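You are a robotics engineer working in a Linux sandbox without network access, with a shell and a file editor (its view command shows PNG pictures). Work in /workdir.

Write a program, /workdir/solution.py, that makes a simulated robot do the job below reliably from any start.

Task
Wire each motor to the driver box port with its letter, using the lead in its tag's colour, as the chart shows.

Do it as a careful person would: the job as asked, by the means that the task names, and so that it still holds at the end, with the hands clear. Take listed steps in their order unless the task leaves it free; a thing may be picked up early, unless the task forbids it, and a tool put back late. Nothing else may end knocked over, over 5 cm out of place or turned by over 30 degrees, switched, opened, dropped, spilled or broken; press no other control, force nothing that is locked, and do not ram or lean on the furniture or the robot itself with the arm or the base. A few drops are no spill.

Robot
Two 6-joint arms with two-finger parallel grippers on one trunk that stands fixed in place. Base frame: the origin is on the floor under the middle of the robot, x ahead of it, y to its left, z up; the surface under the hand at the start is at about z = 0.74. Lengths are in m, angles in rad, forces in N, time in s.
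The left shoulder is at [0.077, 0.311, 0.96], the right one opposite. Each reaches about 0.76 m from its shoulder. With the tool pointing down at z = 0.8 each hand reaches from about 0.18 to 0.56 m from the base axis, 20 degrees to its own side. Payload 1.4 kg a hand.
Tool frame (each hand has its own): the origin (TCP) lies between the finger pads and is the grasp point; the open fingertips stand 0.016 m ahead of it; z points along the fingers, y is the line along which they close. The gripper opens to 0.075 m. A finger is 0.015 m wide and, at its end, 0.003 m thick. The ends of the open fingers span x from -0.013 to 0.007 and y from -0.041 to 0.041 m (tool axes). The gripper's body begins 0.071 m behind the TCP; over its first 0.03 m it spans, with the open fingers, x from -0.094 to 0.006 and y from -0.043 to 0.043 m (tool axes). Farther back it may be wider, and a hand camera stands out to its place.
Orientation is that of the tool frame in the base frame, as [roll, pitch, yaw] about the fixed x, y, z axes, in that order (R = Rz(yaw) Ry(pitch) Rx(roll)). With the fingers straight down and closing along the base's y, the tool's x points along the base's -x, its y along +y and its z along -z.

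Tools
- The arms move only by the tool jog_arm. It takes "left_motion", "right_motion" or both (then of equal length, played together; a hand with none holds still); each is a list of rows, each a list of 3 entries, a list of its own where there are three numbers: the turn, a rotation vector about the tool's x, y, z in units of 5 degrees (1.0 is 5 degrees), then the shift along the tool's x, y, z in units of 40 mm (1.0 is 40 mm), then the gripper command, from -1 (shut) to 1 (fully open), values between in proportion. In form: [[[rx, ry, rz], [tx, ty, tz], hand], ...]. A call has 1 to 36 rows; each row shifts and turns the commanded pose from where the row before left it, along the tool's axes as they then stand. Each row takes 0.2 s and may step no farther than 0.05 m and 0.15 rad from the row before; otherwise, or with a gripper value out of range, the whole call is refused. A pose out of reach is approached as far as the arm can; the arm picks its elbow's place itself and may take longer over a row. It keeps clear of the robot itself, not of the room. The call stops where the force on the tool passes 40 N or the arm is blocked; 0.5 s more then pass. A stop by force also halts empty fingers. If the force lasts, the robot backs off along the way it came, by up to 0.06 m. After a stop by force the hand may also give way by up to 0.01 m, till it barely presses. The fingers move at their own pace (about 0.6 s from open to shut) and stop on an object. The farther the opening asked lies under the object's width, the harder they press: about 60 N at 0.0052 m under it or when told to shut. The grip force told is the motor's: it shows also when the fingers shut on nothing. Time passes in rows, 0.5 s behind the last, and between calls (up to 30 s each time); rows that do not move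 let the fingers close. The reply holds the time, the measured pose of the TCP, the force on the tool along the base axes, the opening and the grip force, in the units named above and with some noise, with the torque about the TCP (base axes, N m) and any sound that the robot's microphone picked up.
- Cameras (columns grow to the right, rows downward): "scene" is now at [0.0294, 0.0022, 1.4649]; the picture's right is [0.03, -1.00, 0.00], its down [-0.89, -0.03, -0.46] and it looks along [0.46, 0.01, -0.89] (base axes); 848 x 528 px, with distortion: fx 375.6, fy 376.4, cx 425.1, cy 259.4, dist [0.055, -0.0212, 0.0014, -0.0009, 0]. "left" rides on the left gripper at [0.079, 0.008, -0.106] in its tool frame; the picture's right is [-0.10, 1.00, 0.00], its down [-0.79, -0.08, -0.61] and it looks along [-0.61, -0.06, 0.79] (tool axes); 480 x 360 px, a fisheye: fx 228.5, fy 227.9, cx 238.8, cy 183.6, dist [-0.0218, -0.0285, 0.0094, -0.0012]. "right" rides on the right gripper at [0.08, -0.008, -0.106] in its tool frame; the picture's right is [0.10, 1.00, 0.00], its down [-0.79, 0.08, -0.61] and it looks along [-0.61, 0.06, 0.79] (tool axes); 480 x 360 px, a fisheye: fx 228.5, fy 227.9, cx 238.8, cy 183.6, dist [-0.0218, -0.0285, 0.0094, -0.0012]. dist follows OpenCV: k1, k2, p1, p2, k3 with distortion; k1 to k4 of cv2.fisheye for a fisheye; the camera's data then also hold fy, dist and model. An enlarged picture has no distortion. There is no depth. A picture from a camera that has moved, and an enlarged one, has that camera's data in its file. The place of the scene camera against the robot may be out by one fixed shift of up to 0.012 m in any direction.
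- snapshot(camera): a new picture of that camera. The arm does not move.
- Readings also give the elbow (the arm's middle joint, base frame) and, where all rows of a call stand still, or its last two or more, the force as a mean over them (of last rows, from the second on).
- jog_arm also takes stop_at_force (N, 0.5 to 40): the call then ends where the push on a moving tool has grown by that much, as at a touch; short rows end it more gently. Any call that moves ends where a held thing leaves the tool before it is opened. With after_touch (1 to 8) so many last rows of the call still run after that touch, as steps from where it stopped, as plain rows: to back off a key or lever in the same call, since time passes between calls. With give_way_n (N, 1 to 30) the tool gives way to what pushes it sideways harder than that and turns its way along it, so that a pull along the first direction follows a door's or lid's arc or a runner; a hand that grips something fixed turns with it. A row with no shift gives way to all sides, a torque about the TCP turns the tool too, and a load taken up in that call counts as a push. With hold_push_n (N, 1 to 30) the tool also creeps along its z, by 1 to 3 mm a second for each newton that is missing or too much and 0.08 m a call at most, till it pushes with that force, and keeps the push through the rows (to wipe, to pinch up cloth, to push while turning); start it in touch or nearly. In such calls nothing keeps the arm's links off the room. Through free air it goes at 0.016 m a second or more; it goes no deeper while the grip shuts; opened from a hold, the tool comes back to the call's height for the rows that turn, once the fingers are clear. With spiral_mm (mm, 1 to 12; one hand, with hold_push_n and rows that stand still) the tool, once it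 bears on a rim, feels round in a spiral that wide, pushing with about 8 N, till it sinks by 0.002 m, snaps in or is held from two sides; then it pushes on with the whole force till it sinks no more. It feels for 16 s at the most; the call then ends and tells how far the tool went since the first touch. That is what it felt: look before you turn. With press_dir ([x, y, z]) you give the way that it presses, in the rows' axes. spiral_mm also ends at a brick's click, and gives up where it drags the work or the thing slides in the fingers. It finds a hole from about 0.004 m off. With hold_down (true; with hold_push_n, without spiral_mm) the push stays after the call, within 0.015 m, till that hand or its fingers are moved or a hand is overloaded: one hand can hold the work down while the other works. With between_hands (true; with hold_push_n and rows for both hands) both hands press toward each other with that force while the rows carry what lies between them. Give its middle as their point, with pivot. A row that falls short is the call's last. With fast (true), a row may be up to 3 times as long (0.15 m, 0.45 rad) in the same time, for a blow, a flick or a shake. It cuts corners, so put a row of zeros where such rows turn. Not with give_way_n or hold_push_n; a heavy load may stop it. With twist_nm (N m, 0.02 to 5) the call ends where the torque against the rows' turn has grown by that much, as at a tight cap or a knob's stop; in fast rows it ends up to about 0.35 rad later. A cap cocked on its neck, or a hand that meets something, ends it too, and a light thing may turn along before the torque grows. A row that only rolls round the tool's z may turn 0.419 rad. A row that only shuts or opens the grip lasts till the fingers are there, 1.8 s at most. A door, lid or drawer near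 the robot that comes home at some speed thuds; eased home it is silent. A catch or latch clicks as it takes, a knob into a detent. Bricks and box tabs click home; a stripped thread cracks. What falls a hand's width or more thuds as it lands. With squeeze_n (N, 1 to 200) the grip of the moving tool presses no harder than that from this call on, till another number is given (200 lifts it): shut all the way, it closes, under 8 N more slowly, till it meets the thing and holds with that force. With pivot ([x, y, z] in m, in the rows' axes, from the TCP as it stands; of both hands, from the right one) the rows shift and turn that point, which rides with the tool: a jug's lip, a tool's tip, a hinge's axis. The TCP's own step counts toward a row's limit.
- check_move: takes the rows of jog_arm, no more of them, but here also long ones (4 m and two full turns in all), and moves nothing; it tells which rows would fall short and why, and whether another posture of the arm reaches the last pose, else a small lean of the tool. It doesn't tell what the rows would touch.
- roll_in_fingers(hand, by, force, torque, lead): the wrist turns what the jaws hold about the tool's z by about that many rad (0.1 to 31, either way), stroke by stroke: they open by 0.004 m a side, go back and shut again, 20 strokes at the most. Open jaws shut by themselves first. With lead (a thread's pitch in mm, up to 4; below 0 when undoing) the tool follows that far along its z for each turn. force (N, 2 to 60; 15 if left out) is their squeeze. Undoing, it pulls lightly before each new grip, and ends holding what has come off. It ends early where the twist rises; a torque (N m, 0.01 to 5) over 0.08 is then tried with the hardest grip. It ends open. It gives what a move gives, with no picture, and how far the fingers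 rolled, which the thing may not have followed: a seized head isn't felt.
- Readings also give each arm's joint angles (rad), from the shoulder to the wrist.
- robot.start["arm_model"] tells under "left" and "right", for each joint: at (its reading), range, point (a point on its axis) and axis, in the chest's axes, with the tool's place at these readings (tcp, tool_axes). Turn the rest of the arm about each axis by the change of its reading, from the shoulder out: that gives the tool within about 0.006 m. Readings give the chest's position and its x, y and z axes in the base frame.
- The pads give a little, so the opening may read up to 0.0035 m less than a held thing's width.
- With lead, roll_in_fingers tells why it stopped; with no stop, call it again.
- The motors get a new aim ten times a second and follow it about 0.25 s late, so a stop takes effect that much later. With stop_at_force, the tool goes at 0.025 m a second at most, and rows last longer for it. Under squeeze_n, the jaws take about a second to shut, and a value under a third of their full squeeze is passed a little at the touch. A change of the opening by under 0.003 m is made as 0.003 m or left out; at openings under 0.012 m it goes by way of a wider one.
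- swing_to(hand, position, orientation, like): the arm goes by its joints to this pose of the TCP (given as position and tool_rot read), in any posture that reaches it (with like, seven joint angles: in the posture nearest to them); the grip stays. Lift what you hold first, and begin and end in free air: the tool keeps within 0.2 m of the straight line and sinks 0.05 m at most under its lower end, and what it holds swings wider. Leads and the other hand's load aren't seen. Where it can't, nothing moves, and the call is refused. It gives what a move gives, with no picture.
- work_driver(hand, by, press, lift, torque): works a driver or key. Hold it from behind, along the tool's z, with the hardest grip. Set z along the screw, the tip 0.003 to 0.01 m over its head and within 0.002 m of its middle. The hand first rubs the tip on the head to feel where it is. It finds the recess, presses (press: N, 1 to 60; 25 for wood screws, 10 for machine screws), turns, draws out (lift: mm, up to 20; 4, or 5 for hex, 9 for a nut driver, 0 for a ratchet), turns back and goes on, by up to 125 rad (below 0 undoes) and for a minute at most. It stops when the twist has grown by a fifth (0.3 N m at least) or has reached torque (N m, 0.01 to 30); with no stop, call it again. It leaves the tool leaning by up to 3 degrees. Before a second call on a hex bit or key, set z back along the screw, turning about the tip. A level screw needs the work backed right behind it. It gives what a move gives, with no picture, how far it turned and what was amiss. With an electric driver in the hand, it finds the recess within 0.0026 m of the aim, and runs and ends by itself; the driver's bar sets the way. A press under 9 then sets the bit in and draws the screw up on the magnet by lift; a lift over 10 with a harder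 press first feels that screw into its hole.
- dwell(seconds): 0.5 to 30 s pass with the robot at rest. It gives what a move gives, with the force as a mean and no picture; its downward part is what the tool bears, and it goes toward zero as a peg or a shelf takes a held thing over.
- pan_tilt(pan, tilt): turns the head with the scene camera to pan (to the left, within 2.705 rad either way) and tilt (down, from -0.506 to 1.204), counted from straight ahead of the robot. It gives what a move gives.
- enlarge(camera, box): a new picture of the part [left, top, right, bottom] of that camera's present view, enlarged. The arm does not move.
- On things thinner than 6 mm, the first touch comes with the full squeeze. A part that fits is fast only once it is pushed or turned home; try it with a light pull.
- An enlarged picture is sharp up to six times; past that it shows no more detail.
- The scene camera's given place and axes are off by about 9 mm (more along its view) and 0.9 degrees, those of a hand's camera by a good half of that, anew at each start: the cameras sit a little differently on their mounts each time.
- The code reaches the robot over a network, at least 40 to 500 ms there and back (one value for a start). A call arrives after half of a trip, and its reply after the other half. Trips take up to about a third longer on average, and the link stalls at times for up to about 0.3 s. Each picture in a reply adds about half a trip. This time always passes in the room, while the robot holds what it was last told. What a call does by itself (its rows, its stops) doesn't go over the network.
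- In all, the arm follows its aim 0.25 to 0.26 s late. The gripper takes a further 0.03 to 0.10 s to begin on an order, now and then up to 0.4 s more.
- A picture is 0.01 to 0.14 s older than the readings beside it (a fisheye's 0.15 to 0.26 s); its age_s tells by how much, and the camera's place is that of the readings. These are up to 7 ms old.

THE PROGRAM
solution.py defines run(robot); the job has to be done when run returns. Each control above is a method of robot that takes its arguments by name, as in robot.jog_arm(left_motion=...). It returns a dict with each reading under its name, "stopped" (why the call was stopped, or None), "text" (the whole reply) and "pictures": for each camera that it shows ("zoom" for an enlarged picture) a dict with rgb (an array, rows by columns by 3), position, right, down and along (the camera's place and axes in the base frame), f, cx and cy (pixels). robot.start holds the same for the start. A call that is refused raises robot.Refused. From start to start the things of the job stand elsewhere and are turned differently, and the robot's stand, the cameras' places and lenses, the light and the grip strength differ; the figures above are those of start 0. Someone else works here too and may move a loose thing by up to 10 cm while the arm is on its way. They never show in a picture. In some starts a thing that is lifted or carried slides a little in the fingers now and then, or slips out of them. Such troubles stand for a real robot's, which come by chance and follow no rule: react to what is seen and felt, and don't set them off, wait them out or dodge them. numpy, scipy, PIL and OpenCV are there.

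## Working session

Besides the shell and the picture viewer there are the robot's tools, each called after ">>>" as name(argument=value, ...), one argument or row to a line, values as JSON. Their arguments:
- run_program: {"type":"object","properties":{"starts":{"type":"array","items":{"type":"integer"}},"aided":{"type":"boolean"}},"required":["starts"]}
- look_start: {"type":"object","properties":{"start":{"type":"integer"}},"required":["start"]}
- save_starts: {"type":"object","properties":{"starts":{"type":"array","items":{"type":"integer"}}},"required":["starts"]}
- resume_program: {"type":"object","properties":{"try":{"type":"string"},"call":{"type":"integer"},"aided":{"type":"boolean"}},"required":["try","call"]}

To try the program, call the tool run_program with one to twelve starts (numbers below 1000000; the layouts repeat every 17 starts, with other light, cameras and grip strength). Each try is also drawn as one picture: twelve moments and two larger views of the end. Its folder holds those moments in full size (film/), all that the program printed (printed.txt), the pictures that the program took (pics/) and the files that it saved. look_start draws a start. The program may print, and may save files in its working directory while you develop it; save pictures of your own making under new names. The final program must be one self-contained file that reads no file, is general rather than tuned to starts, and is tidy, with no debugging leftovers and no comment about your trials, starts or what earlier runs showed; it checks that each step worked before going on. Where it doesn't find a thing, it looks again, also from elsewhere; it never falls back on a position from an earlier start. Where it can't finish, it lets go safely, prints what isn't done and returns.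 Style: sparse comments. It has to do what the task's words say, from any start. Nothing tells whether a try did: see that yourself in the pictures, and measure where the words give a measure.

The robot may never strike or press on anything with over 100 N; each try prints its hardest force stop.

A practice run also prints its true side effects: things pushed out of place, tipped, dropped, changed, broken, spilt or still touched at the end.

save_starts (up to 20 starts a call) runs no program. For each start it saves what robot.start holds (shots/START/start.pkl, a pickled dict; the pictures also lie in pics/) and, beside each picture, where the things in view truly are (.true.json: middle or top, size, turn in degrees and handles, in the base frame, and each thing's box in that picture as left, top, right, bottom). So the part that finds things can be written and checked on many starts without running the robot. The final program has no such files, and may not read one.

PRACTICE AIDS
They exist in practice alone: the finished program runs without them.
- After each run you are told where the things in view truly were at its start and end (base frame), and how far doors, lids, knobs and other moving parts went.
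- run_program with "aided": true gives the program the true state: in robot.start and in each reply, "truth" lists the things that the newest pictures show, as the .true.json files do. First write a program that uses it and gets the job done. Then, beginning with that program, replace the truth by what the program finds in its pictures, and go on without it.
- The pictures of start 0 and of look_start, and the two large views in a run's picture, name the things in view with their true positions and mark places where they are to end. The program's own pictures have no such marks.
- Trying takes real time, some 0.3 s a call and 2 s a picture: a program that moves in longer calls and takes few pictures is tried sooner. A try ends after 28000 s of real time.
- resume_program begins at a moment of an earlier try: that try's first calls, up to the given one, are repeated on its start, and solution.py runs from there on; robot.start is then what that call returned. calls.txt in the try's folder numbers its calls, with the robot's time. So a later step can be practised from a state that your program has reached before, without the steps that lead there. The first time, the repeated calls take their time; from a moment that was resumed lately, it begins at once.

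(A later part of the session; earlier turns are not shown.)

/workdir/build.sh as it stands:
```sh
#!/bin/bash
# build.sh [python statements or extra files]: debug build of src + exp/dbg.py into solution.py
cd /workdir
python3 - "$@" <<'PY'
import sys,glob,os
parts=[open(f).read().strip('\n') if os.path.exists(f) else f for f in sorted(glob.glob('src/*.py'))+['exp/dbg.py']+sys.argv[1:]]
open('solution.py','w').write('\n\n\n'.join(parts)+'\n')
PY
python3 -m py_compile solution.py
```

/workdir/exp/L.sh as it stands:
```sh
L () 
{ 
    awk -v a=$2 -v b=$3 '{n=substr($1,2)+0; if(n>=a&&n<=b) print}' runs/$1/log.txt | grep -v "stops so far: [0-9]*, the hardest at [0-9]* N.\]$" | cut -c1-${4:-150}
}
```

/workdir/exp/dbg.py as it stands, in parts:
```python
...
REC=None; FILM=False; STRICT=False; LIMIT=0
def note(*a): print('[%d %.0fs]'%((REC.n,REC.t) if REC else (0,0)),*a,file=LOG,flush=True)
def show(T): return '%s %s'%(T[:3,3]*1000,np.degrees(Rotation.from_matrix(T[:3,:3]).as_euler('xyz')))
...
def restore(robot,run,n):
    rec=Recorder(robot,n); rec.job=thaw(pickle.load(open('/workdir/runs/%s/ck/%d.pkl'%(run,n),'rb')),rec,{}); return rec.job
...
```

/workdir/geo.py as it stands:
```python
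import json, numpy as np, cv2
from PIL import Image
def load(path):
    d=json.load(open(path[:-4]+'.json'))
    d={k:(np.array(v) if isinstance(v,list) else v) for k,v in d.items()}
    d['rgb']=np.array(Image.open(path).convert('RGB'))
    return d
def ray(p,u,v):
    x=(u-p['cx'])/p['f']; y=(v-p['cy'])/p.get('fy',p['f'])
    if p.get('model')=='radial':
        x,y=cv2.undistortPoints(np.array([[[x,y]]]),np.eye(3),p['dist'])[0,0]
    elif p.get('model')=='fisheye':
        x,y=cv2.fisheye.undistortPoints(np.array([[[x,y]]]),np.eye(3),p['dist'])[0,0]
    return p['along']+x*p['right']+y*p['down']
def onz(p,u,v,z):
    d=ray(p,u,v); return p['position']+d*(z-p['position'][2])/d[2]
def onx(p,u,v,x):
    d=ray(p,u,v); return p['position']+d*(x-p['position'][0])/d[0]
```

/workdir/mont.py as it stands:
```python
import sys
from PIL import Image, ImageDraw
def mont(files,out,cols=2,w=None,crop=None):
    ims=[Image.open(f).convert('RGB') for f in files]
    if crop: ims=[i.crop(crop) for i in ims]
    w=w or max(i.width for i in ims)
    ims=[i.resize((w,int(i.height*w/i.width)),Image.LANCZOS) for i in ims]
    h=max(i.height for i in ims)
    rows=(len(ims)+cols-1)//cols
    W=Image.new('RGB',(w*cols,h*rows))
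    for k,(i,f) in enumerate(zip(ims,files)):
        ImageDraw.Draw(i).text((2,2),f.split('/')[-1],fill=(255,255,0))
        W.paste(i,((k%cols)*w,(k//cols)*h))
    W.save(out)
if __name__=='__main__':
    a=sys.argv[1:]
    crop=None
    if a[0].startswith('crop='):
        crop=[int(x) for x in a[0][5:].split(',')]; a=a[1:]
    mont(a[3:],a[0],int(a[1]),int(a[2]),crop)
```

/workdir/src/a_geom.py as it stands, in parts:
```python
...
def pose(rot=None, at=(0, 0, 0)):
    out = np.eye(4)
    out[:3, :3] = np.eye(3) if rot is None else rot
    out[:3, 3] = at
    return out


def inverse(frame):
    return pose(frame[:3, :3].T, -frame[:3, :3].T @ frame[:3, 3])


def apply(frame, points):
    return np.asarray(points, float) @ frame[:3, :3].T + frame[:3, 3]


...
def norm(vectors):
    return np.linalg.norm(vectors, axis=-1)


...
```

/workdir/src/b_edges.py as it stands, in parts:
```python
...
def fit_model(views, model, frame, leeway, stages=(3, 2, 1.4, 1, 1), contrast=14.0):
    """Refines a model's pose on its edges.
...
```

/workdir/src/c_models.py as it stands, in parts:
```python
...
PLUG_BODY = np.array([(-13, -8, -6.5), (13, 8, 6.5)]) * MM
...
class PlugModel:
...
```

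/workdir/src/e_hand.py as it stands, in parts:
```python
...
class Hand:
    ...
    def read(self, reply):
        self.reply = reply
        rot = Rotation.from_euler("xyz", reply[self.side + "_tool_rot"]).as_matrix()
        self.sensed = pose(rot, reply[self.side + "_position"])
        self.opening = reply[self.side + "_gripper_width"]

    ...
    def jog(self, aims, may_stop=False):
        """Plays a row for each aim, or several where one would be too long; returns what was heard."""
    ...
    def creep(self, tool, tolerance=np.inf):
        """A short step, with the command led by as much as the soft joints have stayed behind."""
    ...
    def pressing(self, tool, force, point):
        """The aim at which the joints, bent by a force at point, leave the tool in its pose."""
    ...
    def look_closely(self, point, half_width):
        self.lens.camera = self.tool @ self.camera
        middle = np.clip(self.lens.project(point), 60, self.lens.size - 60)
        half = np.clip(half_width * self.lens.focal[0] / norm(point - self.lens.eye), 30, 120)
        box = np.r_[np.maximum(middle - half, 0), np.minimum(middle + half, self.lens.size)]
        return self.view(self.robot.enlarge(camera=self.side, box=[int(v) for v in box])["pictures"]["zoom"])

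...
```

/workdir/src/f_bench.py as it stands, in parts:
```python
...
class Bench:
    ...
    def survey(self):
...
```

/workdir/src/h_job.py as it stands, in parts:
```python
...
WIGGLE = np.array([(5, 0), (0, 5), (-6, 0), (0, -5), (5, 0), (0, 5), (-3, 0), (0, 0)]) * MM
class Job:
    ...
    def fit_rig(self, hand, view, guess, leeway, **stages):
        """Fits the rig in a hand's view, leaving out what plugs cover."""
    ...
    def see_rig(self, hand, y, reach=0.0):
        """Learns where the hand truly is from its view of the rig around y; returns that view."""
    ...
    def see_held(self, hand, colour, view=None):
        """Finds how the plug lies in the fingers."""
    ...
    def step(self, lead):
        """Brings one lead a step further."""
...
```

```bash
cd /workdir; for s in 1 2 6 10 15 16; do N=30 python3 exp/brief.py 023_start$s; done; cat exp/offline.py
```

```text
023_start1 
#17 24s CARRY red r None (79,-284,25°)>(-80,79,45°)
#36 50s CARRY red r 0.019 (-41,-162,-36°)>(-58,19,0°) w-8 w-8 p-9/-14 w-6 p-5/-7 p-3/-4 w-7 w-6 p-7/-20 w-8 p-5/-6 [93:stopped in row 9 (right hand): the force on the tool passed its limit at 40 N (the reading] p-4(stop)/-5 [98:st
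#106 154s TOW red l  (-179,5,152°)>(-170,-44,167°)
#120 174s TOW red l  (-170,-37,167°)>(-162,-86,179°)
#134 194s CARRY red r 0.019 (-17,16,12°)>(-58,19,0°) !!137 the red plug is not where it was seen
#140 204s TOW red l  (-156,-69,177°)>(-164,-118,-178°)
#157 224s TOW red l  (-151,-85,174°)>(-176,-128,172°) [167:left hand out of reach, approached as far as the arm can: row 7 (row 7: the arm would meet] !!168 the left arm did not get there: out of reach
#176 249s CARRY blue l None (103,314,15°)>(-80,-139,-45°)
#194 276s CARRY blue r -0.019 (-65,142,52°)>(-58,-19,0°) w-7 p-6/-8 p-6/-7 w-7 p-8/-18 w-7 w-7 w-7 p-4/-6 p-4/-6 w-4 w-4 p-5/-5 p-5/-5 [255:stopped in row 1 (right hand): the force on the tool passed its limit at 40 N (the reading
#263 386s CARRY blue r -0.019 (-38,-20,-10°)>(-58,-19,0°) w-8 w-8 p-6/-8 p-4/-6 w-6 w-7 w-8 p-4S/-5
#307 452s CARRY blue r -0.22 (-79,-134,-32°)>(-58,-220,0°) w-7 p-6/-7 [330:stopped in row 11 (right hand): the arm was blocked; the commanded pose is now the measure] p-5(stop)/-6 w-8 w-7 p-1S(stop)/-2
#350 512s CARRY yellow l 0.057 (-94,400,10°)>(-58,57,0°) w-6 w-6 p-1S/-3
#378 552s CARRY yellow l 0.1420 (-138,248,73°)>(-58,142,0°) [386:left hand out of reach, approached as far as the arm can: row 1 (row 1: joint 6 at its end] !!387 the left arm did not get there: out of reach
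#391 568s CARRY yellow l 0.1420 (-138,248,73°)>(-58,142,0°) w-9 p-9/-10 p-10/-20 w-6 p0S/-2
#430 625s CARRY green r -0.057 (-79,-418,7°)>(-58,-57,0°) w-9 w-9 w-9 p-10/-16 w-8 w-8 w-8 p-2S/-4 
023_start2 
#17 23s TOW red r  (57,-308,168°)>(-84,-360,168°)
#29 40s TOW red r  (-94,-304,-134°)>(-188,-270,-144°) [48:right hand out of reach, approached as far as the arm can: row 1 (row 1: the arm would mee] !!49 the right arm did not get there: out of reach
#53 60s CARRY red r None (-42,-253,-45°)>(-80,79,45°)
#69 83s CARRY red r None (-72,76,30°)>(-105,79,0°) [85:right hand out of reach, approached as far as the arm can: row 9 (row 9: the arm would mee]
#89 107s CARRY red r 0.019 (-34,-115,-62°)>(-58,19,0°) w-8 w-7 p-8/-15 w-6 p-3/-6 p-3/-5 w-5 w-8 w-12 w-9 w-9 w-9 p-9/-11 p-9/-11 !!158 the red plug did not go into its socket [163:right hand out of reach, approached as far as the
#167 216s CARRY red r 0.019 (-71,16,8°)>(-58,19,0°) w-7 w-7 w-6 p-4/-5 p-2/-4 w-5 w-5 w-5 p-5/-7 p-5/-7 w-8 p-8/-15 w-9 w-9 w-9 p-9/-13 w-9 w-9 w-10 p-9/-12 !!247 the red plug did not go into its socket [252:right hand out of reac
#256 346s CARRY blue l None (36,295,2°)>(-80,-119,-45°)
#272 369s CARRY blue r -0.019 (-76,165,55°)>(-58,-19,0°) w-7 p-6/-7 p-5/-6 w-6 p-6/-8 p-7/-33 w-7 w-7 p-7/-14 w-8 w-8 p-8/-14 w-7 w-7 p-8/-12 p-7/-12 !!342 the blue plug did not go into its socket [347:right hand out of reach, app
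#351 489s CARRY blue r -0.019 (-69,-24,-2°)>(-58,-19,0°) w-8 w-9 w-9 p-9/-16 w-6 p-2/-4 p-2/-4 w-9 w-9 p-12/-26 w-8 w-8 p-9/-13 w-8 w-8 w-8 !!418 the blue plug did not go into its socket [423:right hand out of reach, approached as
#427 596s !!430 the blue lead is out of sight or reach [431:right hand out of reach, approached as far as the arm can: row 1 (row 1: the arm would mee]
#435 604s CARRY yellow l 0.057 (57,404,-3°)>(-58,57,0°) w-5 p0S/-2
#462 640s CARRY yellow l 0.1420 (-116,259,66°)>(-58,142,0°) w-5 p0S/-1 
023_start6 
#17 18s CARRY red r None (99,-266,0°)>(-80,79,45°)
#33 38s CARRY red r None (-70,67,80°)>(-105,79,0°)
#51 58s CARRY red r 0.019 (-25,-190,-46°)>(-58,19,0°) !!54 the red plug is not where it was seen
#57 66s CARRY red r 0.019 (-25,-190,-46°)>(-58,19,0°) !!60 the red plug is not where it was seen
#63 74s CARRY red r 0.019 (-25,-190,-46°)>(-58,19,0°) w-8 p-9/-18 w-10 p-10/-12 w-10 w-10 w-10 p-10/-16 w-9 w-9 w-9 p-10/-17 w-9 w-9 w-9 p-10/-16 !!137 the red plug did not go into its socket
#144 175s TOW blue l  (-17,272,129°)>(-64,289,122°)
#156 188s TOW blue l  (-64,316,-146°)>(-114,316,-144°) [160:stopped in row 4 (left hand): the force on the tool passed its limit at 40 N (the readings] !!161 the left arm did not get there: stopped in row 4 (left hand)
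#165 202s TOW blue l  (-54,269,155°)>(-101,252,156°)
#176 216s TOW blue l  (-123,290,-131°)>(-170,307,-136°)
#188 229s CARRY blue l None (-21,243,14°)>(-105,-99,-45°)
#204 249s CARRY blue l -0.019 (-68,141,42°)>(-58,-19,0°) w-5 w-4 p1S/-2
#232 281s CARRY blue r -0.22 (-88,-110,-25°)>(-58,-220,0°) w-7 p-2S/-2
#260 310s CARRY yellow l 0.057 (38,409,23°)>(-58,57,0°) w-8 w-7 p-8/-17 w-6 p0S/-2
#298 357s CARRY yellow l 0.1420 (-128,249,68°)>(-58,142,0°) w-6 p-1S/-2
#325 387s TOW green l  (-175,-51,120°)>(-184,-2,109°)
#336 402s CARRY green r -0.057 (-68,-106,-66°)>(-58,-57,0°) !!343 the green plug is no longer between the fingers
#346 413s CARRY green r -0.057 (-68,-105,-66°)>(-58,-57,0°) !!354 the green plug is no longer between the fingers
#357 425s CARRY green r -0.057 (-68,-106,-65°)>(-58,-57,0°) !!364 the green plug is no longer between the fingers
#367 435s CARRY red l 0.019 (-61,22,0°)>(-58,19,0°) w-6 w-6 p0S/-2
#395 467s CARRY red l 0.22 (-86,111,2°)>(-58,220,0°) w-6 p0S/-1
#422 496s CARRY green r None (-62,-112,-87°)>(-80,-77,25°)
#438 514s CARRY green r -0.057 (-63,-97,-40°)>(-58,-57,0°) [453:stopped in row 1 (right hand): the held thing left the tool; the commanded pose is now the] !!454 the right arm did not get there: stopped in row 1 (right han
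#462 539s TOW green r  (-145,41,-99°)>(-120,85,-114°)
#474 555s TOW green l  (-95,93,173°)>(-145,93,-170°)
#486 569s TOW green l  (-116,98,154°)>(-140,142,160°)
#497 584s TOW green l  (-100,114,113°)>(-125,158,122°)
#508 598s TOW green l  (-166,169,-151°)>(-191,213,-148°)
#519 611s TOW green l  (-170,214,-176°)>(-195,258,-173°)
#530 625s TOW green l  (-150,249,180°)>(-124,396,173°) ...(1 more)
023_start10 
#17 19s TOW red r  (70,-305,175°)>(-118,-374,167°)
#29 34s TOW red r  (-120,-373,152°)>(-95,-416,172°)
#41 47s CARRY red r None (31,-290,-17°)>(-80,79,45°)
#57 68s CARRY red r None (-79,60,43°)>(-105,79,0°) [74:right hand out of reach, approached as far as the arm can: row 8 (row 8: the arm would mee]
#78 88s CARRY red r None (-105,77,38°)>(-80,99,0°)
#95 108s CARRY red r None (-79,88,37°)>(-105,59,0°)
#113 127s CARRY red r None (-106,60,30°)>(-80,79,0°)
#129 146s CARRY red r None (-79,77,29°)>(-105,99,0°) [143:right hand out of reach, approached as far as the arm can: row 9 (row 9: the arm would mee]
#147 166s CARRY red r None (-105,99,23°)>(-80,79,0°)
#163 184s CARRY red r None (-83,82,10°)>(-105,59,0°)
#181 202s CARRY red r None (-107,61,7°)>(-80,79,0°)
#197 219s CARRY red r None (-83,82,10°)>(-105,59,0°) [214:right hand out of reach, approached as far as the arm can: row 8 (row 8: the arm would mee]
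#218 239s CARRY red r None (-106,61,7°)>(-80,79,0°)
#234 256s CARRY red r None (-82,81,9°)>(-105,59,0°)
#252 274s CARRY red r None (-107,61,8°)>(-80,79,0°)
#268 292s CARRY red r None (-83,82,10°)>(-105,59,0°) [284:right hand out of reach, approached as far as the arm can: row 8 (row 8: the arm would mee]
#288 311s CARRY red r None (-104,60,6°)>(-80,79,0°)
#304 328s CARRY red r None (-81,82,10°)>(-105,59,0°)
#322 346s CARRY red r None (-104,60,6°)>(-80,79,0°)
#338 364s CARRY red r None (-82,81,9°)>(-105,59,0°)
#356 382s CARRY red r None (-107,62,8°)>(-80,79,0°)
#373 400s CARRY red r None (-83,82,10°)>(-105,59,0°)
#392 419s CARRY red r None (-105,60,7°)>(-80,79,0°)
#410 437s CARRY red r None (-81,80,9°)>(-105,99,0°) [426:right hand out of reach, approached as far as the arm can: row 9 (row 9: the arm would mee]
#430 457s CARRY red r None (-106,98,23°)>(-80,79,0°)
#447 476s CARRY red r None (-82,82,10°)>(-105,59,0°)
#465 494s CARRY red r None (-106,60,7°)>(-80,79,0°)
#481 512s CARRY red r None (-80,81,9°)>(-105,99,0°)
#499 530s CARRY red r None (-106,96,24°)>(-80,79,0°) ...(6 more)
023_start15 
#17 22s TOW red r  (-27,-355,147°)>(-127,-355,134°)
#29 40s CARRY red r None (27,-278,13°)>(-80,79,45°)
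#45 63s CARRY red r None (-82,68,89°)>(-80,99,0°)
#61 88s CARRY red r 0.019 (-80,-193,-66°)>(-58,19,0°) !!80 the red plug is not in the fingers as it should be
#87 117s CARRY red r 0.019 (-72,-190,-58°)>(-58,19,0°) w-6 p-4/-6 p-2/-4 w-2 p-3/-3 p-3/-3 !!126 the red plug is not in the fingers as it should be [127:stopped in row 1 (right hand): the force on the tool passed its limit at 40 N
#133 186s TOW red l  (-175,-7,162°)>(-200,-50,166°)
#144 204s TOW red l  (-166,-47,174°)>(-174,-96,179°)
#155 222s TOW red l  (-156,-71,179°)>(-180,-114,175°)
#166 241s CARRY red l 0.019 (-39,-16,40°)>(-58,19,0°) w-6 p-1S/-3
#193 280s CARRY blue l None (156,322,8°)>(-105,-99,-45°)
#209 305s CARRY blue l -0.019 (-108,166,52°)>(-58,-19,0°) w-6 w-6 p0S/-2
#237 345s CARRY red l 0.22 (-107,115,39°)>(-58,220,0°) w-9 w-9 p-9/-17 w-7 p-1S/-2
#275 399s CARRY blue r -0.22 (-100,-102,-27°)>(-58,-220,0°) w-6 w-6 p0S/-2
#304 440s CARRY yellow l None (41,312,39°)>(-80,97,-45°)
#320 463s CARRY yellow l 0.057 (-78,101,-46°)>(-58,57,0°) w-7 p-2S/-3
#347 500s CARRY yellow l 0.1420 (-78,251,55°)>(-58,142,0°) w-7 w-7 w-7 p-1S/-2
#376 543s TOW green l  (-97,15,-116°)>(-147,102,-114°)
#388 562s CARRY green r None (-69,-54,-65°)>(-80,-117,0°) !!391 the green plug is not where it was seen
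#394 572s CARRY green r None (-69,-54,-65°)>(-80,-117,0°) !!397 the green plug is not where it was seen
#400 582s CARRY green r None (-69,-54,-65°)>(-80,-117,0°) !!403 the green plug is not where it was seen
#406 592s CARRY green r None (-69,-54,-65°)>(-80,-117,0°) !!409 the green plug is not where it was seen
#412 602s CARRY green r None (-69,-54,-65°)>(-80,-117,0°) !!415 the green plug is not where it was seen
#418 612s CARRY green r None (-69,-54,-65°)>(-80,-117,0°) !!421 the green plug is not where it was seen
#424 622s CARRY green r None (-69,-54,-65°)>(-80,-117,0°) !!427 the green plug is not where it was seen
#430 632s CARRY green r None (-69,-54,-65°)>(-80,-117,0°) !!433 the green plug is not where it was seen
#436 642s 
023_start16 
#17 17s TOW red r  (-22,-268,-137°)>(-138,-364,-111°)
#29 32s CARRY red r None (9,-284,-8°)>(-80,79,45°)
#45 50s CARRY red r None (-74,48,72°)>(-80,99,0°)
#62 70s CARRY red r 0.019 (-33,-102,-39°)>(-58,19,0°) w-5 w-5 p0S/-2
#90 102s CARRY blue l None (56,279,-16°)>(-80,-79,-45°)
#106 121s CARRY blue r -0.019 (-69,249,62°)>(-58,-19,0°) w-8 p-2S/-4
#133 152s CARRY red l 0.22 (-78,103,-11°)>(-58,220,0°) w-7 p-6/-6 p-4/-5 [160:stopped in row 1 (left hand): the force on the tool passed its limit at 40 N (the readings] !!161 the left arm did not get there: stopped in row 1 (left
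#168 191s CARRY red l 0.22 (-18,182,-4°)>(-58,220,0°) w-6 w-6 p0S/-1
#197 222s CARRY blue r -0.22 (-48,-83,-13°)>(-58,-220,0°) w-8 p-2S/-2
#224 250s CARRY yellow l 0.057 (-119,-84,-73°)>(-58,57,0°) w-7 p-2S/-4
#252 283s CARRY yellow l 0.1420 (-50,187,28°)>(-58,142,0°) w-6 p-6/-7 p-7/-8 w-7 p-7/-9 p-7/-8 !!305 the yellow plug is held badly
#312 348s CARRY yellow l 0.1420 (-67,156,28°)>(-58,142,0°) !!315 the yellow plug is not where it was seen
#318 355s CARRY yellow l 0.1420 (-67,156,28°)>(-58,142,0°) !!321 the yellow plug is not where it was seen
#324 363s CARRY green r None (121,-366,-43°)>(-80,-97,45°)
#340 383s CARRY green r -0.057 (-78,-102,48°)>(-58,-57,0°) w-7 p-1S/-2
#368 412s CARRY green r -0.142 (-78,-251,-56°)>(-58,-142,0°) w-7 p-1S/-2
#395 441s CARRY yellow l 0.1420 (-67,156,28°)>(-58,142,0°) w-15 w-15 w-15 p-15/-17 w-8 p-2S/-3
#440 490s 
# offline helpers: load a checkpointed job with its survey pictures
exec(open('/workdir/exp/lib.py').read())
def note(*a): print(*a)
def show(T): return '%s %s'%((T[:3,3]*1000).round(0),eul(T).round(0))
src=open('/workdir/exp/dbg.py').read()
exec(src[src.index('def thaw'):src.index('def checkpoint')])
def picture(run,n,R=None):
    R=R or replies(run); x=[x for x in R if x[0]==n][0]
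    (k,p),=x[3]['cams'].items(); p=dict(p); p['rgb']=cv2.imread(glob.glob(f'/workdir/runs/{run}/p/{n:04d}_*')[0])[...,::-1]; return p
class Replay:
    def __init__(self,run,n): self.run,self.n,self.R=run,n,replies(run)
    Refused=KeyError
    def check_move(self,**k): return {'text':'every row is in reach'}
    def enlarge(self,camera,box): self.n+=1; return {'pictures':{'zoom':picture(self.run,self.n,self.R)}}
    def snapshot(self,camera): self.n+=1; return {'pictures':{camera:picture(self.run,self.n,self.R)}}
def job_at(run,n):
    J=thaw(pickle.load(open(f'/workdir/runs/{run}/ck/{n}.pkl','rb')),Replay(run,n-2),{})
    for l in J.bench.leads: l.__dict__.setdefault('latched',set(l.seated))
    for h in J.hands: h.__dict__.setdefault('rest',pose(leaning(0, 0.3), (0.2, h.sign * 0.53, 1.0)))
    return J
RGB={'red':(220,0,0),'yellow':(200,170,0),'green':(0,160,0),'blue':(0,60,230)}
def draw(J,ways=(),size=1.5):
    b=J.bench; im=np.full((int(620/size),int(1320/size),3),255,'u1')
    def P(p): x,y,_=b.local(p); return (int((0.66-y)*1000/size),int((0.32-x)*1000/size))
    for p in b.chart.data: cv2.circle(im,P(np.r_[p,0.74]),1,(200,200,200))
    for s in b.solids(): cv2.rectangle(im,P(apply(b.rig,s[0])),P(apply(b.rig,s[1])),(0,0,0))
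    cv2.line(im,P(apply(b.rig,(-.22,-1,0))),P(apply(b.rig,(-.22,1,0))),(150,150,150))
    for l in b.leads:
        for p in l.points: cv2.circle(im,P(p),0,RGB[l.colour])
        for T in l.plugs: cv2.arrowedLine(im,P(apply(T,(-.02,0,0))),P(apply(T,(.03,0,0))),(0,0,0))
    for way in ways:
        cv2.polylines(im,[np.array([P(T[:3,3]) for T in way])],False,(255,0,255))
        for T in way: cv2.line(im,P(T[:3,3]),P(apply(T,(-.02,0,0))),(0,180,180))
    return im
```

```bash
cd /workdir; . exp/L.sh; L 023_start2 272 312 170; echo; L 023_start1 194 262 170
```

```text
[272 369s] CHECKPOINT 272 
[272 369s] plug blue [-75.7 164.9   6.3] [-1.2  0.9 55.4] 0.95 0.94
[272 369s] plug blue [ -83.2 -115.4    6.2] [  3.2   0.9 -51.1] 0.92 0.95
[273 369s] CARRY blue right -0.019 [-75.7 164.9   6.5] [ 0.   0.  55.4] [-75.7 164.9  36.5] [ 0.   0.  55.4] [-80.   1.  55.] [0. 0. 0.] [-58. -19.  30.] [0. 0. 0.]
[275 375s]  seen [-3.4  3.6  7.8] [-3.   4.6 -0.1] 0.96 0.86
[277 376s]  plug 0.98 0.87 [-3.   4.6 54.9] miss [-3.6 -2.1 18.8]
[279 378s]  plug 0.97 0.84 [-2.8  4.4 54.8] miss [-1.9 -1.2  0.8]
[282 381s]   held [ 1.  -0.4  0.1] [-3.3 -0.2 -1.2] 1.00 38 0.0148
[284 384s]  wide rig 0.82 394
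[285 384s]  rig 0.86 60 [0.3 0.1 0.1] moved at socket [1.  0.1 0.4]
[285 384s]   offset [ 19.9 -11.4  -3.3] [ 5.3  7.1 -1.2]
[285 384s]   held [ 0.2 -0.1  0.3] [-3.4 -0.2 -0.3] 1.00 37 0.0148
[285 384s]   place [-44.9   0.3  -3. ] [ 0.4 -2.6  1.1]
[288 387s]  rig 0.92 80 [0.2 0.1 0.1] moved at socket [-0.2 -0.   2.9]
[288 387s]   offset [ 20.1 -11.4  -6.4] [ 5.3  6.9 -1.3]
[288 387s]   held [-0.1  0.1  0.4] [-3.1 -0.   0.8] 1.00 37 0.0148
[288 387s]   place [-19.2   0.8  -1.7] [ 0.6 -0.3  1. ]
[290 390s]   before [-9.8  0.4 -0.1]
[291 392s]   wiggled [-7.3  0.5  0.5]
[292 397s]   pushed [-5.5  0.2 -0.1] None False
[293 398s]   pulled [-6.7  1.2 -0.4]
[294 402s]   pushed [-5.3 -0.2  0.3] None False
[295 403s]   pulled [-6.4  0.7 -0.7]
[297 404s]  rig 0.47 41 [0.3 0.1 0.1] moved at socket [-0.2 -0.5  2.6]
[297 404s]   offset [ 19.8 -11.  -10.7] [ 5.1  4.3 -2. ]
[297 404s]   held [ 0.2  0.5 -0.3] [-2.7  2.9  2.8] 0.94 32 0.015
[297 404s]   place [-9.   5.1 -0.6] [ 1.4 -3.5  2. ]
[300 407s]  rig 0.76 83 [0.2 0.1 0. ] moved at socket [-0.9  4.4 -0.3]
[300 407s]   offset [ 20.8 -15.3 -10.1] [ 5.3  4.6 -1.8]
[300 407s]   held [ 1.8  0.6 -0.9] [-1.8  4.1  3. ] 1.00 25 0.015
[300 407s]   place [-6.4  0.5  0. ] [ 2.2 -0.9  0.9]
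[302 409s]   before [-6.4 -0.1  0.2]
[303 412s]   wiggled [-5.7 -0.8  1. ]
[304 416s]   pushed [-6.2 -0.7  0.7] None False
[305 418s]   pulled [-7.6  0.2 -0.1]
[306 422s]   pushed [-6.9 -0.3  0.9] None False
[307 423s]   pulled [-33.  -11.  -16.7]
[309 424s]  rig 0.40 34 [0.4 0.1 0.1] moved at socket [-1.6 -1.6  0.2]
[309 424s]   offset [ 22.6 -14.2  -9.4] [ 5.1  5.4 -2.1]
[309 424s]   held [ 2.8  0.5 -1.8] [-0.6  7.9  2. ] 0.89 24 0.0148
[309 424s]   place [-34.1   1.1  -1.1] [1.3 4.8 0. ]
[312 426s]  rig 0.79 80 [0.3 0.1 0.1] moved at socket [ 2.7 -1.1 -4.2]
[312 426s]   offset [ 20.1 -13.7  -4.3] [ 4.6  6.4 -2.4]
[312 426s]   held [ 2.8  0.5 -1.9] [-0.4  7.9  1.9] 0.96 25 0.0148
[312 426s]   place [-25.    2.6   3.8] [0.2 1.2 0.8]

[194 276s] CHECKPOINT 194 
[194 276s] plug blue [-64.6 141.5   6.3] [-1.9  0.2 52. ] 0.92 0.94
[194 276s] plug blue [ -81.9 -134.7    6.2] [  3.5   0.5 -51.1] 0.89 0.95
[195 276s] CARRY blue right -0.019 [-64.6 141.5   6.5] [ 0.  0. 52.] [-64.6 141.5  36.5] [ 0.  0. 52.] [-80.   1.  55.] [0. 0. 0.] [-58. -19.  30.] [0. 0. 0.]
[197 282s]  seen [-0.4 -4.9 -1.5] [-2.4  2.3  1.3] 1.00 0.94
[199 284s]  plug 0.97 0.87 [-3.   2.2 53.6] miss [-3.2 -0.3 19.1]
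[201 285s]  plug 1.00 0.82 [-2.8  2.  53.5] miss [-1.4 -1.1  0. ]
[204 288s]   held [-0.6 -0.5  0.3] [-4.1 -0.1 -2.1] 1.00 37 0.0151
[206 292s]  wide rig 0.80 379
[207 292s]  rig 0.80 44 [0.4 0.1 0.1] moved at socket [1.3 0.2 0.3]
[207 292s]   offset [ 6.7 10.9 -7.9] [ 2.7  6.  -2.8]
[207 292s]   held [-0.4 -0.3  0.2] [-4.1  0.  -1.3] 1.00 37 0.0148
[207 292s]   place [-48.1   6.7   3.7] [-0.  -0.1 -0.6]
[210 295s]  rig 0.91 77 [0.2 0.1 0.1] moved at socket [-0.2 -0.2  2. ]
[210 295s]   offset [ 7.  10.7 -9.2] [ 2.2  7.1 -2.6]
[210 295s]   held [-0.  -0.3  0.2] [-4.2 -0.2 -1.6] 1.00 37 0.0148
[210 295s]   place [-18.1   0.3  -0.7] [ 0.2  0.6 -0.1]
[212 297s]   before [-8.6 -0.  -0.5]
[213 300s]   wiggled [-7.3 -0.6  0.6]
[214 304s]   pushed [-6.2 -1.2  0.9] None False
[215 306s]   pulled [-8.   0.4 -0.4]
[216 310s]   pushed [-5.9 -1.4  0.5] None False
[217 311s]   pulled [-7.3  0.6  0.2]
[219 313s]  rig 0.91 70 [0.2 0.1 0.1] moved at socket [-0.7  1.9 -0.9]
[219 313s]   offset [ 7.8  9.1 -7.9] [ 2.5  7.4 -2.5]
[219 313s]   held [-0.3 -0.3  0.3] [-3.2 -0.7 -1.4] 1.00 37 0.0148
[219 313s]   place [-35.5  -1.8  -0.8] [0.5 0.1 0.1]
[222 315s]  rig 0.88 73 [0.2 0.1 0.1] moved at socket [ 0.3 -1.7  0.5]
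[222 315s]   offset [ 7.4 10.4 -8.8] [ 2.1  6.9 -2.8]
[222 315s]   held [-0.2 -0.3  0.3] [-3.1 -0.6 -1.4] 1.00 37 0.0148
[222 315s]   place [-18.4   0.8   1.5] [ 0.5 -1.   0.3]
[224 318s]   before [-8.8 -0.   0.2]
[225 321s]   wiggled [-7.3  0.  -0. ]
[226 325s]   pushed [-7.7  0.1 -0.3] None False
[227 326s]   pulled [-17.6  -3.3  -9.4]
[229 328s]  rig 0.91 70 [0.2 0.1 0.1] moved at socket [-0.8  2.  -0.4]
[229 328s]   offset [ 8.3  8.6 -7.6] [ 2.3  7.7 -2.7]
[229 328s]   held [-0.7 -0.2  0.4] [-1.9 -0.7 -0.7] 1.00 37 0.0148
[229 328s]   place [-36.8  -3.3  -2. ] [1.  1.1 0.7]
[232 330s]  rig 0.92 67 [0.2 0.1 0.1] moved at socket [ 0.7 -2.3  0.7]
[232 330s]   offset [ 7.4 10.3 -8.9] [ 1.7  7.  -3.3]
[232 330s]   held [-0.3 -0.2  0.4] [-2.8 -0.8 -0.8] 1.00 37 0.0148
[232 330s]   place [-18.8   3.9  -0.6] [-0.6 -1.3  0.6]
[234 333s]   before [-9.   1.1 -0.5]
[235 336s]   wiggled [-7.2 -0.   1. ]
[236 338s]   wiggled [-7.1 -0.   0.8]
[237 341s]   wiggled [-7.   0.3  0.6]
[238 345s]   pushed [-4.5 -0.4  0.7] None False
[239 346s]   pulled [-6.4  2.3 -0.2]
[240 350s]   pushed [-3.5  0.4  0.9] None False
[241 352s]   pulled [-5.6  2.5  0. ]
[243 353s]  rig 0.76 82 [0.2 0.1 0. ] moved at socket [-2.3  3.7  2.9]
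[243 353s]   offset [  9.6   6.5 -12.1] [ 1.6  6.5 -3.6]
[243 353s]   held [-0.9 -0.5 -0.2] [-4.4  3.  -1.5] 0.97 36 0.0151
[243 353s]   place [-5.2 -1.   0. ] [-0.3 -1.1 -1.4]
[246 356s]  rig 0.81 82 [0.2 0.1 0. ] moved at socket [-0.2 -0.   0.9]
[246 356s]   offset [  9.9   6.5 -12.5] [ 1.6  7.2 -3.6]
[246 356s]   held [ 0.7 -0.4 -1.2] [-3.5  6.9 -1.5] 1.00 25 0.0151
[246 356s]   place [-4.  -1.   0.5] [ 1.7  1.4 -0.5]
[248 358s]   before [-4.8 -2.4  1.6]
[249 361s]   wiggled [-3.9 -3.1  1.3]
[250 363s]   wiggled [-4.1 -2.6  1.1]
[251 368s]   pushed [-4.6 -2.   0.4] None False
[252 369s]   pulled [-5.1 -1.4 -0.1]
[253 374s]   pushed [-4.6 -1.9  1.3] None False
[254 375s]   pulled [-5.3 -1.1  0.7]
[255 376s]    SAYS ['stopped in row 1 (right hand): the force on the tool passed its limit at 40 N (the readings are from after the stop); the commanded pose is now the m
[256 377s] SETBACK the right arm did not get there: stopped in row 1 (right hand): the force on the tool passed its limit at 40 N (the readings are from after the stop); 
[257 379s]    SAYS ['stopped in row 4 (right hand): the force on the tool passed its limit at 42 N (the readings are from after the stop); the commanded pose is now the m
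```

```bash
cd /workdir; cat exp/x1.py; cat exp/lib.py; cat shots/2/*scene*.true.json 2>/dev/null | head -c 1500; ls shots | head -30; ls shots/2
```

```text
def wedged(robot,run,ck,n,side):
    job=restore(robot,run,ck); REC.n=n
    with open('/workdir/runs/%s/replies.pkl'%run,'rb') as f:
        while True:
            x=pickle.load(f)
            if x[0]==n: break
    hand=job.hands[side]; hand.aim=x[4][hand.side][0]; hand.read(robot.start); hand.order=0.0; hand.lag=np.zeros(3); hand.offset=np.zeros(3); hand.skew=np.eye(3)
    return job,hand
def run(robot):
    job,hand=wedged(robot,'020_start2',292,314,0)
    base=hand.sensed.copy(); nose=apply(base,APEX)+(0.0215,0,0.005); tool=pose(at=(0.003,0,0))@base
    P=lambda *f: hand.pressing(tool,np.array(f,float),nose)
    note('lead at 23', gap(P(23,0,-3.5),tool), gap(P(23,0,0),tool), gap(P(23,0,-7),tool))
    for name,F,down,dither in (('plain',23,.15,0),('level',23,0,0),('dither',23,.1,3),('down',23,.3,0),('plain',28,.15,0),('dither',28,.1,3),('plain',33,.15,0)):
        up=[P(f,0,-down*f) for f in np.linspace(4,F,6)]
        mid=[P(F,a*dither,-down*F+b*dither) for a,b in ((1,0),(0,1),(-1,0),(0,-1))] if dither else up[-1:]
        hand.jog(up+mid+up[-2::-1]+[P(2,0,0)],may_stop=True)
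        r=hand.reply; note(name,F,(hand.sensed[:3,3]-base[:3,3])*1000,eul(inverse(base)@hand.sensed),r['left_contact_force'],r['stopped'],r.get('heard'))
        if r.get('heard'): break
        if r['stopped']:
            hand.read(REC.dwell(seconds=0.5)); note('after dwell',(hand.sensed[:3,3]-base[:3,3])*1000); hand.aim=hand.sensed.copy()
    hand.look_closely(nose,0.03)
import sys; sys.path.insert(0,'/workdir')
import geo, pickle, glob, time, json
for f in sorted(glob.glob('/workdir/src/*.py')): exec(compile(open(f).read(),f,'exec'))
from PIL import Image
np.set_printoptions(precision=4,suppress=True,linewidth=200)
def overlay(view,model,frame,gain=1.3,scale=1):
    im=cv2.resize(np.clip(view.rgb*gain+view.blocked[...,None]*[0,0,40],0,255).astype('u1'),None,fx=scale,fy=scale,interpolation=cv2.INTER_CUBIC)
    for e,l in model(apply(inverse(frame),view.eye)):
        if not len(e.rows): continue
        t=Trace(view,frame,e,l)
        if not len(t.points): continue
        off,st,step=t.search(1)
        for p,o,s,k in zip(t.pixels,off,st,step): cv2.circle(im,tuple(np.round(((p+0.5)*scale-0.5)*16).astype(int)),18,(0,255,255) if abs(o/k)<1.5 and s>7 else (255,0,255),-1,cv2.LINE_AA,4)
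    return im
def tile(ims,out,cols=4):
    h=max(i.shape[0] for i in ims); w=max(i.shape[1] for i in ims); rows=(len(ims)+cols-1)//cols
    W=np.zeros((h*rows,w*cols,3),'u1')
    for k,i in enumerate(ims): W[(k//cols)*h:(k//cols)*h+i.shape[0],(k%cols)*w:(k%cols)*w+i.shape[1]]=i
    Image.fromarray(W).save(out)
def eul(T): return np.degrees(Rotation.from_matrix(T[:3,:3]).as_euler('xyz')).round(2)
def replies(run):
    out=[]
    with open(f'/workdir/runs/{run}/replies.pkl','rb') as f:
        while True:
            try: out.append(pickle.load(f))
            except EOFError: return out
def sensed_of(r,side): return pose(Rotation.from_euler('xyz',r[side+'_tool_rot']).as_matrix(),r[side+'_position'])
def plot(series,size=(320,260),lines=False,title=''):
    im=np.full((size[1],size[0],3),255,'u1'); xs=np.concatenate([s[0] for s in series]); ys=np.concatenate([s[1] for s in series])
    lo=np.array([xs.min(),ys.min()]); hi=np.array([xs.max(),ys.max()])+1e-9
    def P(x,y): return (int(8+(x-lo[0])/(hi[0]-lo[0])*(size[0]-16)),int(size[1]-8-(y-lo[1])/(hi[1]-lo[1])*(size[1]-30)))
    cv2.line(im,P(0,lo[1]),P(0,hi[1]),(200,200,200)); cv2.line(im,P(lo[0],0),P(hi[0],0),(200,200,200))
    for s,c in zip(series,[(220,0,0),(0,0,220),(0,150,0),(200,150,0),(150,0,150),(0,150,150)]):
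        pts=[P(x,y) for x,y in zip(s[0],s[1])]
        for p in pts: cv2.circle(im,p,2,c,-1)
        if lines: cv2.polylines(im,[np.array(pts)],False,c)
    cv2.putText(im,'%s x %.1f..%.1f y %.2f..%.2f'%(title,lo[0],hi[0],lo[1],hi[1]),(3,12),0,0.4,(0,0,0)); cv2.rectangle(im,(0,0),(size[0]-1,size[1]-1),(0,0,0))
    return im
0
1
10
11
12
13
14
15
16
2
3
4
5
6
7
8
9
pics
start.pkl
```

```bash
cd /workdir; ls shots/2/pics; python3 -c "
import json,glob
for f in glob.glob('shots/2/pics/*scene*.true.json'):
    d=json.load(open(f))
    for x in (d if isinstance(d,list) else d.get('things',d)): print(json.dumps(x)[:260])
"; ls runs/023_start2; grep -c . runs/023_start2/calls.txt; sed -n 285,296p runs/023_start2/calls.txt | cut -c1-200
```

```text
000_left.json
000_left.png
000_left.true.json
000_right.json
000_right.png
000_right.true.json
000_scene.json
000_scene.png
000_scene.true.json
{"name": "red lead", "centre": [0.566, -0.311, 0.743], "corners": [[0.515, -0.358, 0.742], [0.654, -0.275, 0.746], [0.638, -0.266, 0.745], [0.503, -0.328, 0.742]], "top_z": 0.746, "box": [552, 209, 556, 219]}
{"name": "red plug", "centre": [0.632, -0.335, 0.746], "size": [0.016, 0.013, 0.042], "yaw": -127.0, "tilt": 90, "foot_top_z": [0.74, 0.753]}
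{"name": "yellow lead", "centre": [0.421, 0.391, 0.743], "corners": [[0.499, 0.356, 0.746], [0.503, 0.415, 0.746], [0.362, 0.415, 0.742], [0.361, 0.37, 0.742]], "top_z": 0.746, "box": [189, 248, 234, 315]}
{"name": "yellow plug", "centre": [0.522, 0.414, 0.746], "size": [0.016, 0.013, 0.042], "yaw": -94.0, "tilt": 90, "foot_top_z": [0.74, 0.753], "box": [199, 233, 212, 250]}
{"name": "yellow plug", "centre": [0.518, 0.354, 0.746], "size": [0.016, 0.013, 0.042], "yaw": -94.0, "tilt": 90, "foot_top_z": [0.74, 0.753], "box": [229, 232, 240, 249]}
{"name": "green lead", "centre": [0.365, -0.513, 0.743], "corners": [[0.333, -0.567, 0.742], [0.447, -0.49, 0.746], [0.412, -0.441, 0.746], [0.308, -0.524, 0.742]], "top_z": 0.746, "box": [607, 234, 667, 292]}
{"name": "green plug", "centre": [0.463, -0.478, 0.746], "size": [0.016, 0.013, 0.042], "yaw": -53.0, "tilt": 90, "foot_top_z": [0.74, 0.753], "box": [605, 221, 624, 236]}
{"name": "green plug", "centre": [0.427, -0.43, 0.746], "size": [0.016, 0.013, 0.042], "yaw": -53.0, "tilt": 90, "foot_top_z": [0.74, 0.753], "box": [589, 237, 608, 251]}
{"name": "blue lead", "centre": [0.398, 0.274, 0.743], "corners": [[0.337, 0.252, 0.742], [0.478, 0.244, 0.746], [0.478, 0.304, 0.746], [0.332, 0.29, 0.742]], "top_z": 0.746, "box": [250, 255, 286, 322]}
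{"name": "blue plug", "centre": [0.497, 0.245, 0.746], "size": [0.016, 0.013, 0.042], "yaw": -89.0, "tilt": 90, "foot_top_z": [0.74, 0.753]}
{"name": "blue plug", "centre": [0.497, 0.305, 0.746], "size": [0.016, 0.013, 0.042], "yaw": -89.0, "tilt": 90, "foot_top_z": [0.74, 0.753], "box": [252, 238, 263, 255]}
calls.txt
ck
film
film.png
log.txt
p
pics
printed.txt
replies.pkl
solution.py
488
285 385.0 s enlarge
286 386.3 s jog_arm
287 387.2 s jog_arm
288 387.5 s enlarge
289 388.6 s jog_arm
290 389.5 s jog_arm
291 392.5 s jog_arm
292 396.6 s jog_arm
293 397.8 s jog_arm
294 402.1 s jog_arm
295 403.2 s jog_arm
296 404.5 s jog_arm
```

```bash
cd /workdir; python3 -c "
import json,glob
for f in glob.glob('shots/2/pics/*scene*.true.json'):
    d=json.load(open(f))
    for x in (d if isinstance(d,list) else d.get('things',d)):
        if 'lead' not in x['name'] and 'plug' not in x['name']: print(json.dumps(x)[:330])
"
cat > exp/x2.py <<'EOF'
def truth(hand,colour,seat):
    r=hand.reply if 'truth' in hand.reply else None
    t=REC.dwell(seconds=0.5) ; hand.read(t)
    ps=[x for x in t['truth'] if x['name']==colour+' plug']
    if not ps: return 'none'
    p=min(ps,key=lambda x:norm(np.array(x['centre'])-seat[:3,3]))
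    return '%s yaw %s tilt %s z %s'%(np.array(p['centre'])*1000,p.get('yaw'),p.get('tilt'),p.get('foot_top_z'))
def insert(self,hand,colour,y):
    seat=self.bench.seat(y)
    at=lambda back,aside=(0,0): seat@pose(at=(-back,*aside))@inverse(hand.held)
    def push(tool,force,across=(0,0)):
        force=seat[:3,:3]@(force,across[0],across[1]-0.1*max(force,0))
        return hand.pressing(tool,force,apply(seat,(PLUG_BODY[1,0],0,0)))
    def look():
        v=self.see_rig(hand,y,0.0); self.see_held(hand,colour,v)
    def tell(tag,pic=True):
        s=''
        if pic:
            view=hand.look_closely(apply(self.bench.rig,(0,y,0.03)),0.06)
            fit=self.fit_rig(hand,view,self.bench.rig,[0.005]*3+[0.025]*3)
            tool=self.bench.rig@inverse(fit.frame)@hand.tool
            f2=fit_model([view],PlugModel(colour,False),hand.tool@hand.held,[0.003]*3+[0.1]*3)
            s='\n      seen tool %s  seen plug %s %.2f %.2f'%(show(inverse(seat)@tool@hand.held),show(inverse(seat)@tool@inverse(hand.tool)@f2.frame),fit.share,f2.share)
        note(tag,'read',show(inverse(seat)@hand.tool@hand.held),'TRUE',truth(hand,colour,seat),'F',hand.reply[hand.side+'_contact_force'],hand.reply[hand.side+'_ft_torque'],s)
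    v=self.see_rig(hand,y,0.025); self.see_held(hand,colour,v)
    note('seat',seat[:3,3]*1000,[ (x['name'],x['centre']) for x in REC.dwell(seconds=0.5)['truth'] if 'port' in x['name'] or 'socket' in x['name'] or 'box' in x['name']])
    hand.creep(at(0.028)); hand.creep(at(0.019)); look(); tell('19')
    hand.creep(at(0.013)); hand.creep(at(0.009)); tell('9')
    hand.jog([push(at(0.005),f) for f in (0,1.2,2)]+[push(at(0.005,s),2) for s in WIGGLE]); tell('wiggled')
    note('joints',hand.reply[hand.side+'_joint angles'])
    last=2
    for f in (6,10,14,17):
        hand.jog([push(at(0.002),g) for g in np.linspace(last,f,3)[1:]],may_stop=True); last=f; tell('push %d'%f)
    hand.jog([push(at(0.002),g) for g in (14,10,6,2,0)],may_stop=True); tell('zero')
    raise SystemError
Job.insert=insert
def run(robot):
    job=restore(robot,'023_start2',272)
    lead=[l for l in job.bench.leads if l.colour=='blue'][0]
    job.bench.survey()
    try: job.step(lead)
    except SystemError: pass
EOF
./build.sh exp/x2.py
```

```text
(no output)
```

>>> resume_program(
  try="023_start2",
  call=272,
  aided=true,
)

```text
start 2: the program ran to its end; ended at 415 s after 45 calls; force stops 0; side effects: rig blue lead is still touched; picture: runs/024_start2/film.png
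truly, at the start (base frame, m): red lead middle [0.566, -0.311, 0.743]; red plug middle [0.632, -0.335, 0.746], turned -127.0 degrees; yellow lead middle [0.421, 0.391, 0.743]; yellow plug middle [0.522, 0.414, 0.746], turned -94.0 degrees; yellow plug middle [0.518, 0.354, 0.746], turned -94.0 degrees; green lead middle [0.365, -0.513, 0.743]; green plug middle [0.463, -0.478, 0.746], turned -53.0 degrees; green plug middle [0.427, -0.43, 0.746], turned -53.0 degrees; blue lead middle [0.398, 0.274, 0.743]; blue plug middle [0.497, 0.245, 0.746], turned -89.0 degrees; blue plug middle [0.497, 0.305, 0.746], turned -89.0 degrees
truly, at the end (base frame, m): red lead middle [0.328, -0.066, 0.743]; red plug middle [0.369, 0.037, 0.746], turned -66.0 degrees; red plug middle [0.393, -0.033, 0.746], turned -82.0 degrees; yellow lead middle [0.421, 0.391, 0.743]; yellow plug middle [0.522, 0.414, 0.746], turned -94.0 degrees; yellow plug middle [0.518, 0.354, 0.746], turned -94.0 degrees; green lead middle [0.365, -0.513, 0.743]; green plug middle [0.463, -0.478, 0.746], turned -53.0 degrees; green plug middle [0.427, -0.43, 0.746], turned -53.0 degrees; blue lead middle [0.323, -0.08, 0.751]; blue plug middle [0.379, -0.165, 0.747], turned -118.0 degrees; blue plug middle [0.443, -0.069, 0.775], turned -89.0 degrees; wiring chart middle [0.744, 0.082, 0.873], turned -98.0 degrees
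```

```bash
cd /workdir; . exp/L.sh; L 024_start2 280 330 220
```

```text
[281 378s]  plug 0.99 0.85 [-2.7  4.4 55. ] miss [-3.1 -0.7  0.2]
[283 380s]  plug 0.93 0.82 [-2.3  4.3 54.9] miss [ 1.5 -1.   0.3]
[286 382s]   held [-3.7 -0.1  0.8] [ 0.7 -0.3 -0.3] 1.00 37 0.0148
[288 386s]  wide rig 0.82 394
[289 386s]  rig 0.91 67 [0.3 0.1 0.1] moved at socket [1.3 0.1 0.3]
[289 386s]   offset [ 19.6 -11.6  -3.5] [ 5.1  6.4 -1.7]
[289 386s]   held [-3.9  0.1  0.9] [-0.1 -0.3  0.6] 1.00 37 0.0148
[290 388s] seat [461.7 -75.  775. ] []
[293 390s]  rig 0.91 83 [0.2 0.1 0.1] moved at socket [0.6 0.1 1.8]
[293 390s]   offset [ 19.  -11.7  -5.6] [ 5.2  6.  -1.9]
[293 390s]   held [-2.9  0.2  0.7] [ 0.4 -0.5  0.6] 1.00 37 0.0148
[295 392s] 19 read [-18.4  -0.   -2.2] [ 0.4 -0.7 -0. ] TRUE [430. -70. 771.] yaw -89.0 tilt 94 z [0.763, 0.78] F [-2.3, -1.2, 0.1] [-0.04, -0.04, -0.03] 
[299 396s] 9 read [-9.3  0.6  0.4] [-0.1 -0.1 -0.1] TRUE [438. -69. 774.] yaw -90.0 tilt 94 z [0.766, 0.782] F [-2.9, -1.9, 3.2] [0.04, -0.15, -0.06] 
[302 400s] wiggled read [-6.5  0.2  1.2] [-0.4  0.1  0.2] TRUE [440. -69. 775.] yaw -89.0 tilt 93 z [0.767, 0.783] F [-5.8, 0.1, 3.7] [-0.06, -0.11, -0.02] 
[302 400s] joints [0.679, 0.51, 0.0, 2.183, -0.26, 1.976, 0.539]
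[305 403s] push 6 read [-4.8 -0.8  2.1] [-0.6 -0.1  0.1] TRUE [441. -69. 775.] yaw -89.0 tilt 93 z [0.767, 0.783] F [-10.9, -1.5, 3.9] [-0.02, -0.14, -0.01] 
[308 406s] push 10 read [-2.5 -2.   2.6] [-0.6 -0.4 -0.2] TRUE [442. -69. 775.] yaw -89.0 tilt 93 z [0.767, 0.783] F [-13.6, -3.0, 2.9] [-0.07, -0.02, -0.03] 
[311 408s] push 14 read [-0.9 -2.5  3.5] [-0.6 -0.4 -0.2] TRUE [443. -69. 775.] yaw -89.0 tilt 93 z [0.767, 0.783] F [-17.4, -1.5, 3.8] [-0.09, 0.13, -0.07] 
[314 411s] push 17 read [ 0.5 -2.7  4.4] [-0.2 -0.5 -0.6] TRUE [443. -69. 775.] yaw -90.0 tilt 93 z [0.767, 0.783] F [-19.5, -1.4, 4.7] [-0.1, 0.2, -0.01] 
[317 414s] zero read [-4.1  0.1  1. ] [-0.4  0.3  0.2] TRUE [443. -69. 775.] yaw -89.0 tilt 93 z [0.767, 0.783] F [-2.8, 0.8, 4.0] [-0.11, -0.05, -0.06] 
```

```bash
cd /workdir; grep -A1 TRUE runs/024_start2/log.txt | grep "seen tool" | cut -c1-200; ls runs/024_start2/p | tail -15; python3 mont.py tmp/a.png 3 480 runs/024_start2/p/0294* runs/024_start2/p/0301* runs/024_start2/p/0316*
```

```text
      seen tool [-18.4  -0.1  -2.2] [ 0.4 -0.7  0. ]  seen plug [-18.   -0.1  -2.3] [ 0.4 -0.7 -0.3] 0.90 1.00
      seen tool [-9.7  0.6 -0.4] [ 0.1 -1.1  0.2]  seen plug [-9.3  0.8 -0.5] [ 0.  -1.1  0.5] 0.89 1.00
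      seen tool [-7.6  0.8 -0.1] [-0.1 -0.7  0.8]  seen plug [-7.2  0.9 -0.2] [-0.5 -0.8  0.6] 0.92 1.00
      seen tool [-7.2  0.7  0. ] [-0.3 -0.6  0.6]  seen plug [-7.   0.9 -0.1] [-0.9 -0.7  1.4] 0.91 1.00
      seen tool [-5.9  0.3 -0. ] [-0.3 -0.7  0.4]  seen plug [-5.3  0.3 -0.2] [-1.  -0.8  0.3] 0.91 1.00
      seen tool [ 1.9 -2.2  2.6] [0.2 0.5 1.6]  seen plug [ 2.2 -2.1  2.4] [-0.6  0.4  1.7] 0.23 1.00
      seen tool [-2.2 -4.   6.1] [-1.5  2.2  1.9]  seen plug [-1.6 -3.9  5.9] [-2.4  2.2  2.1] 0.18 1.00
      seen tool [-4.8  0.1 -0.1] [-0.1 -0.8  0.9]  seen plug [-4.4  0.2 -0.2] [-0.9 -0.9  0.9] 0.87 1.00
0279_right.jpg
0281_right.jpg
0283_right.jpg
0286_right.jpg
0288_right.jpg
0289_right.jpg
0293_right.jpg
0294_right.jpg
0298_right.jpg
0301_right.jpg
0304_right.jpg
0307_right.jpg
0310_right.jpg
0313_right.jpg
0316_right.jpg
```

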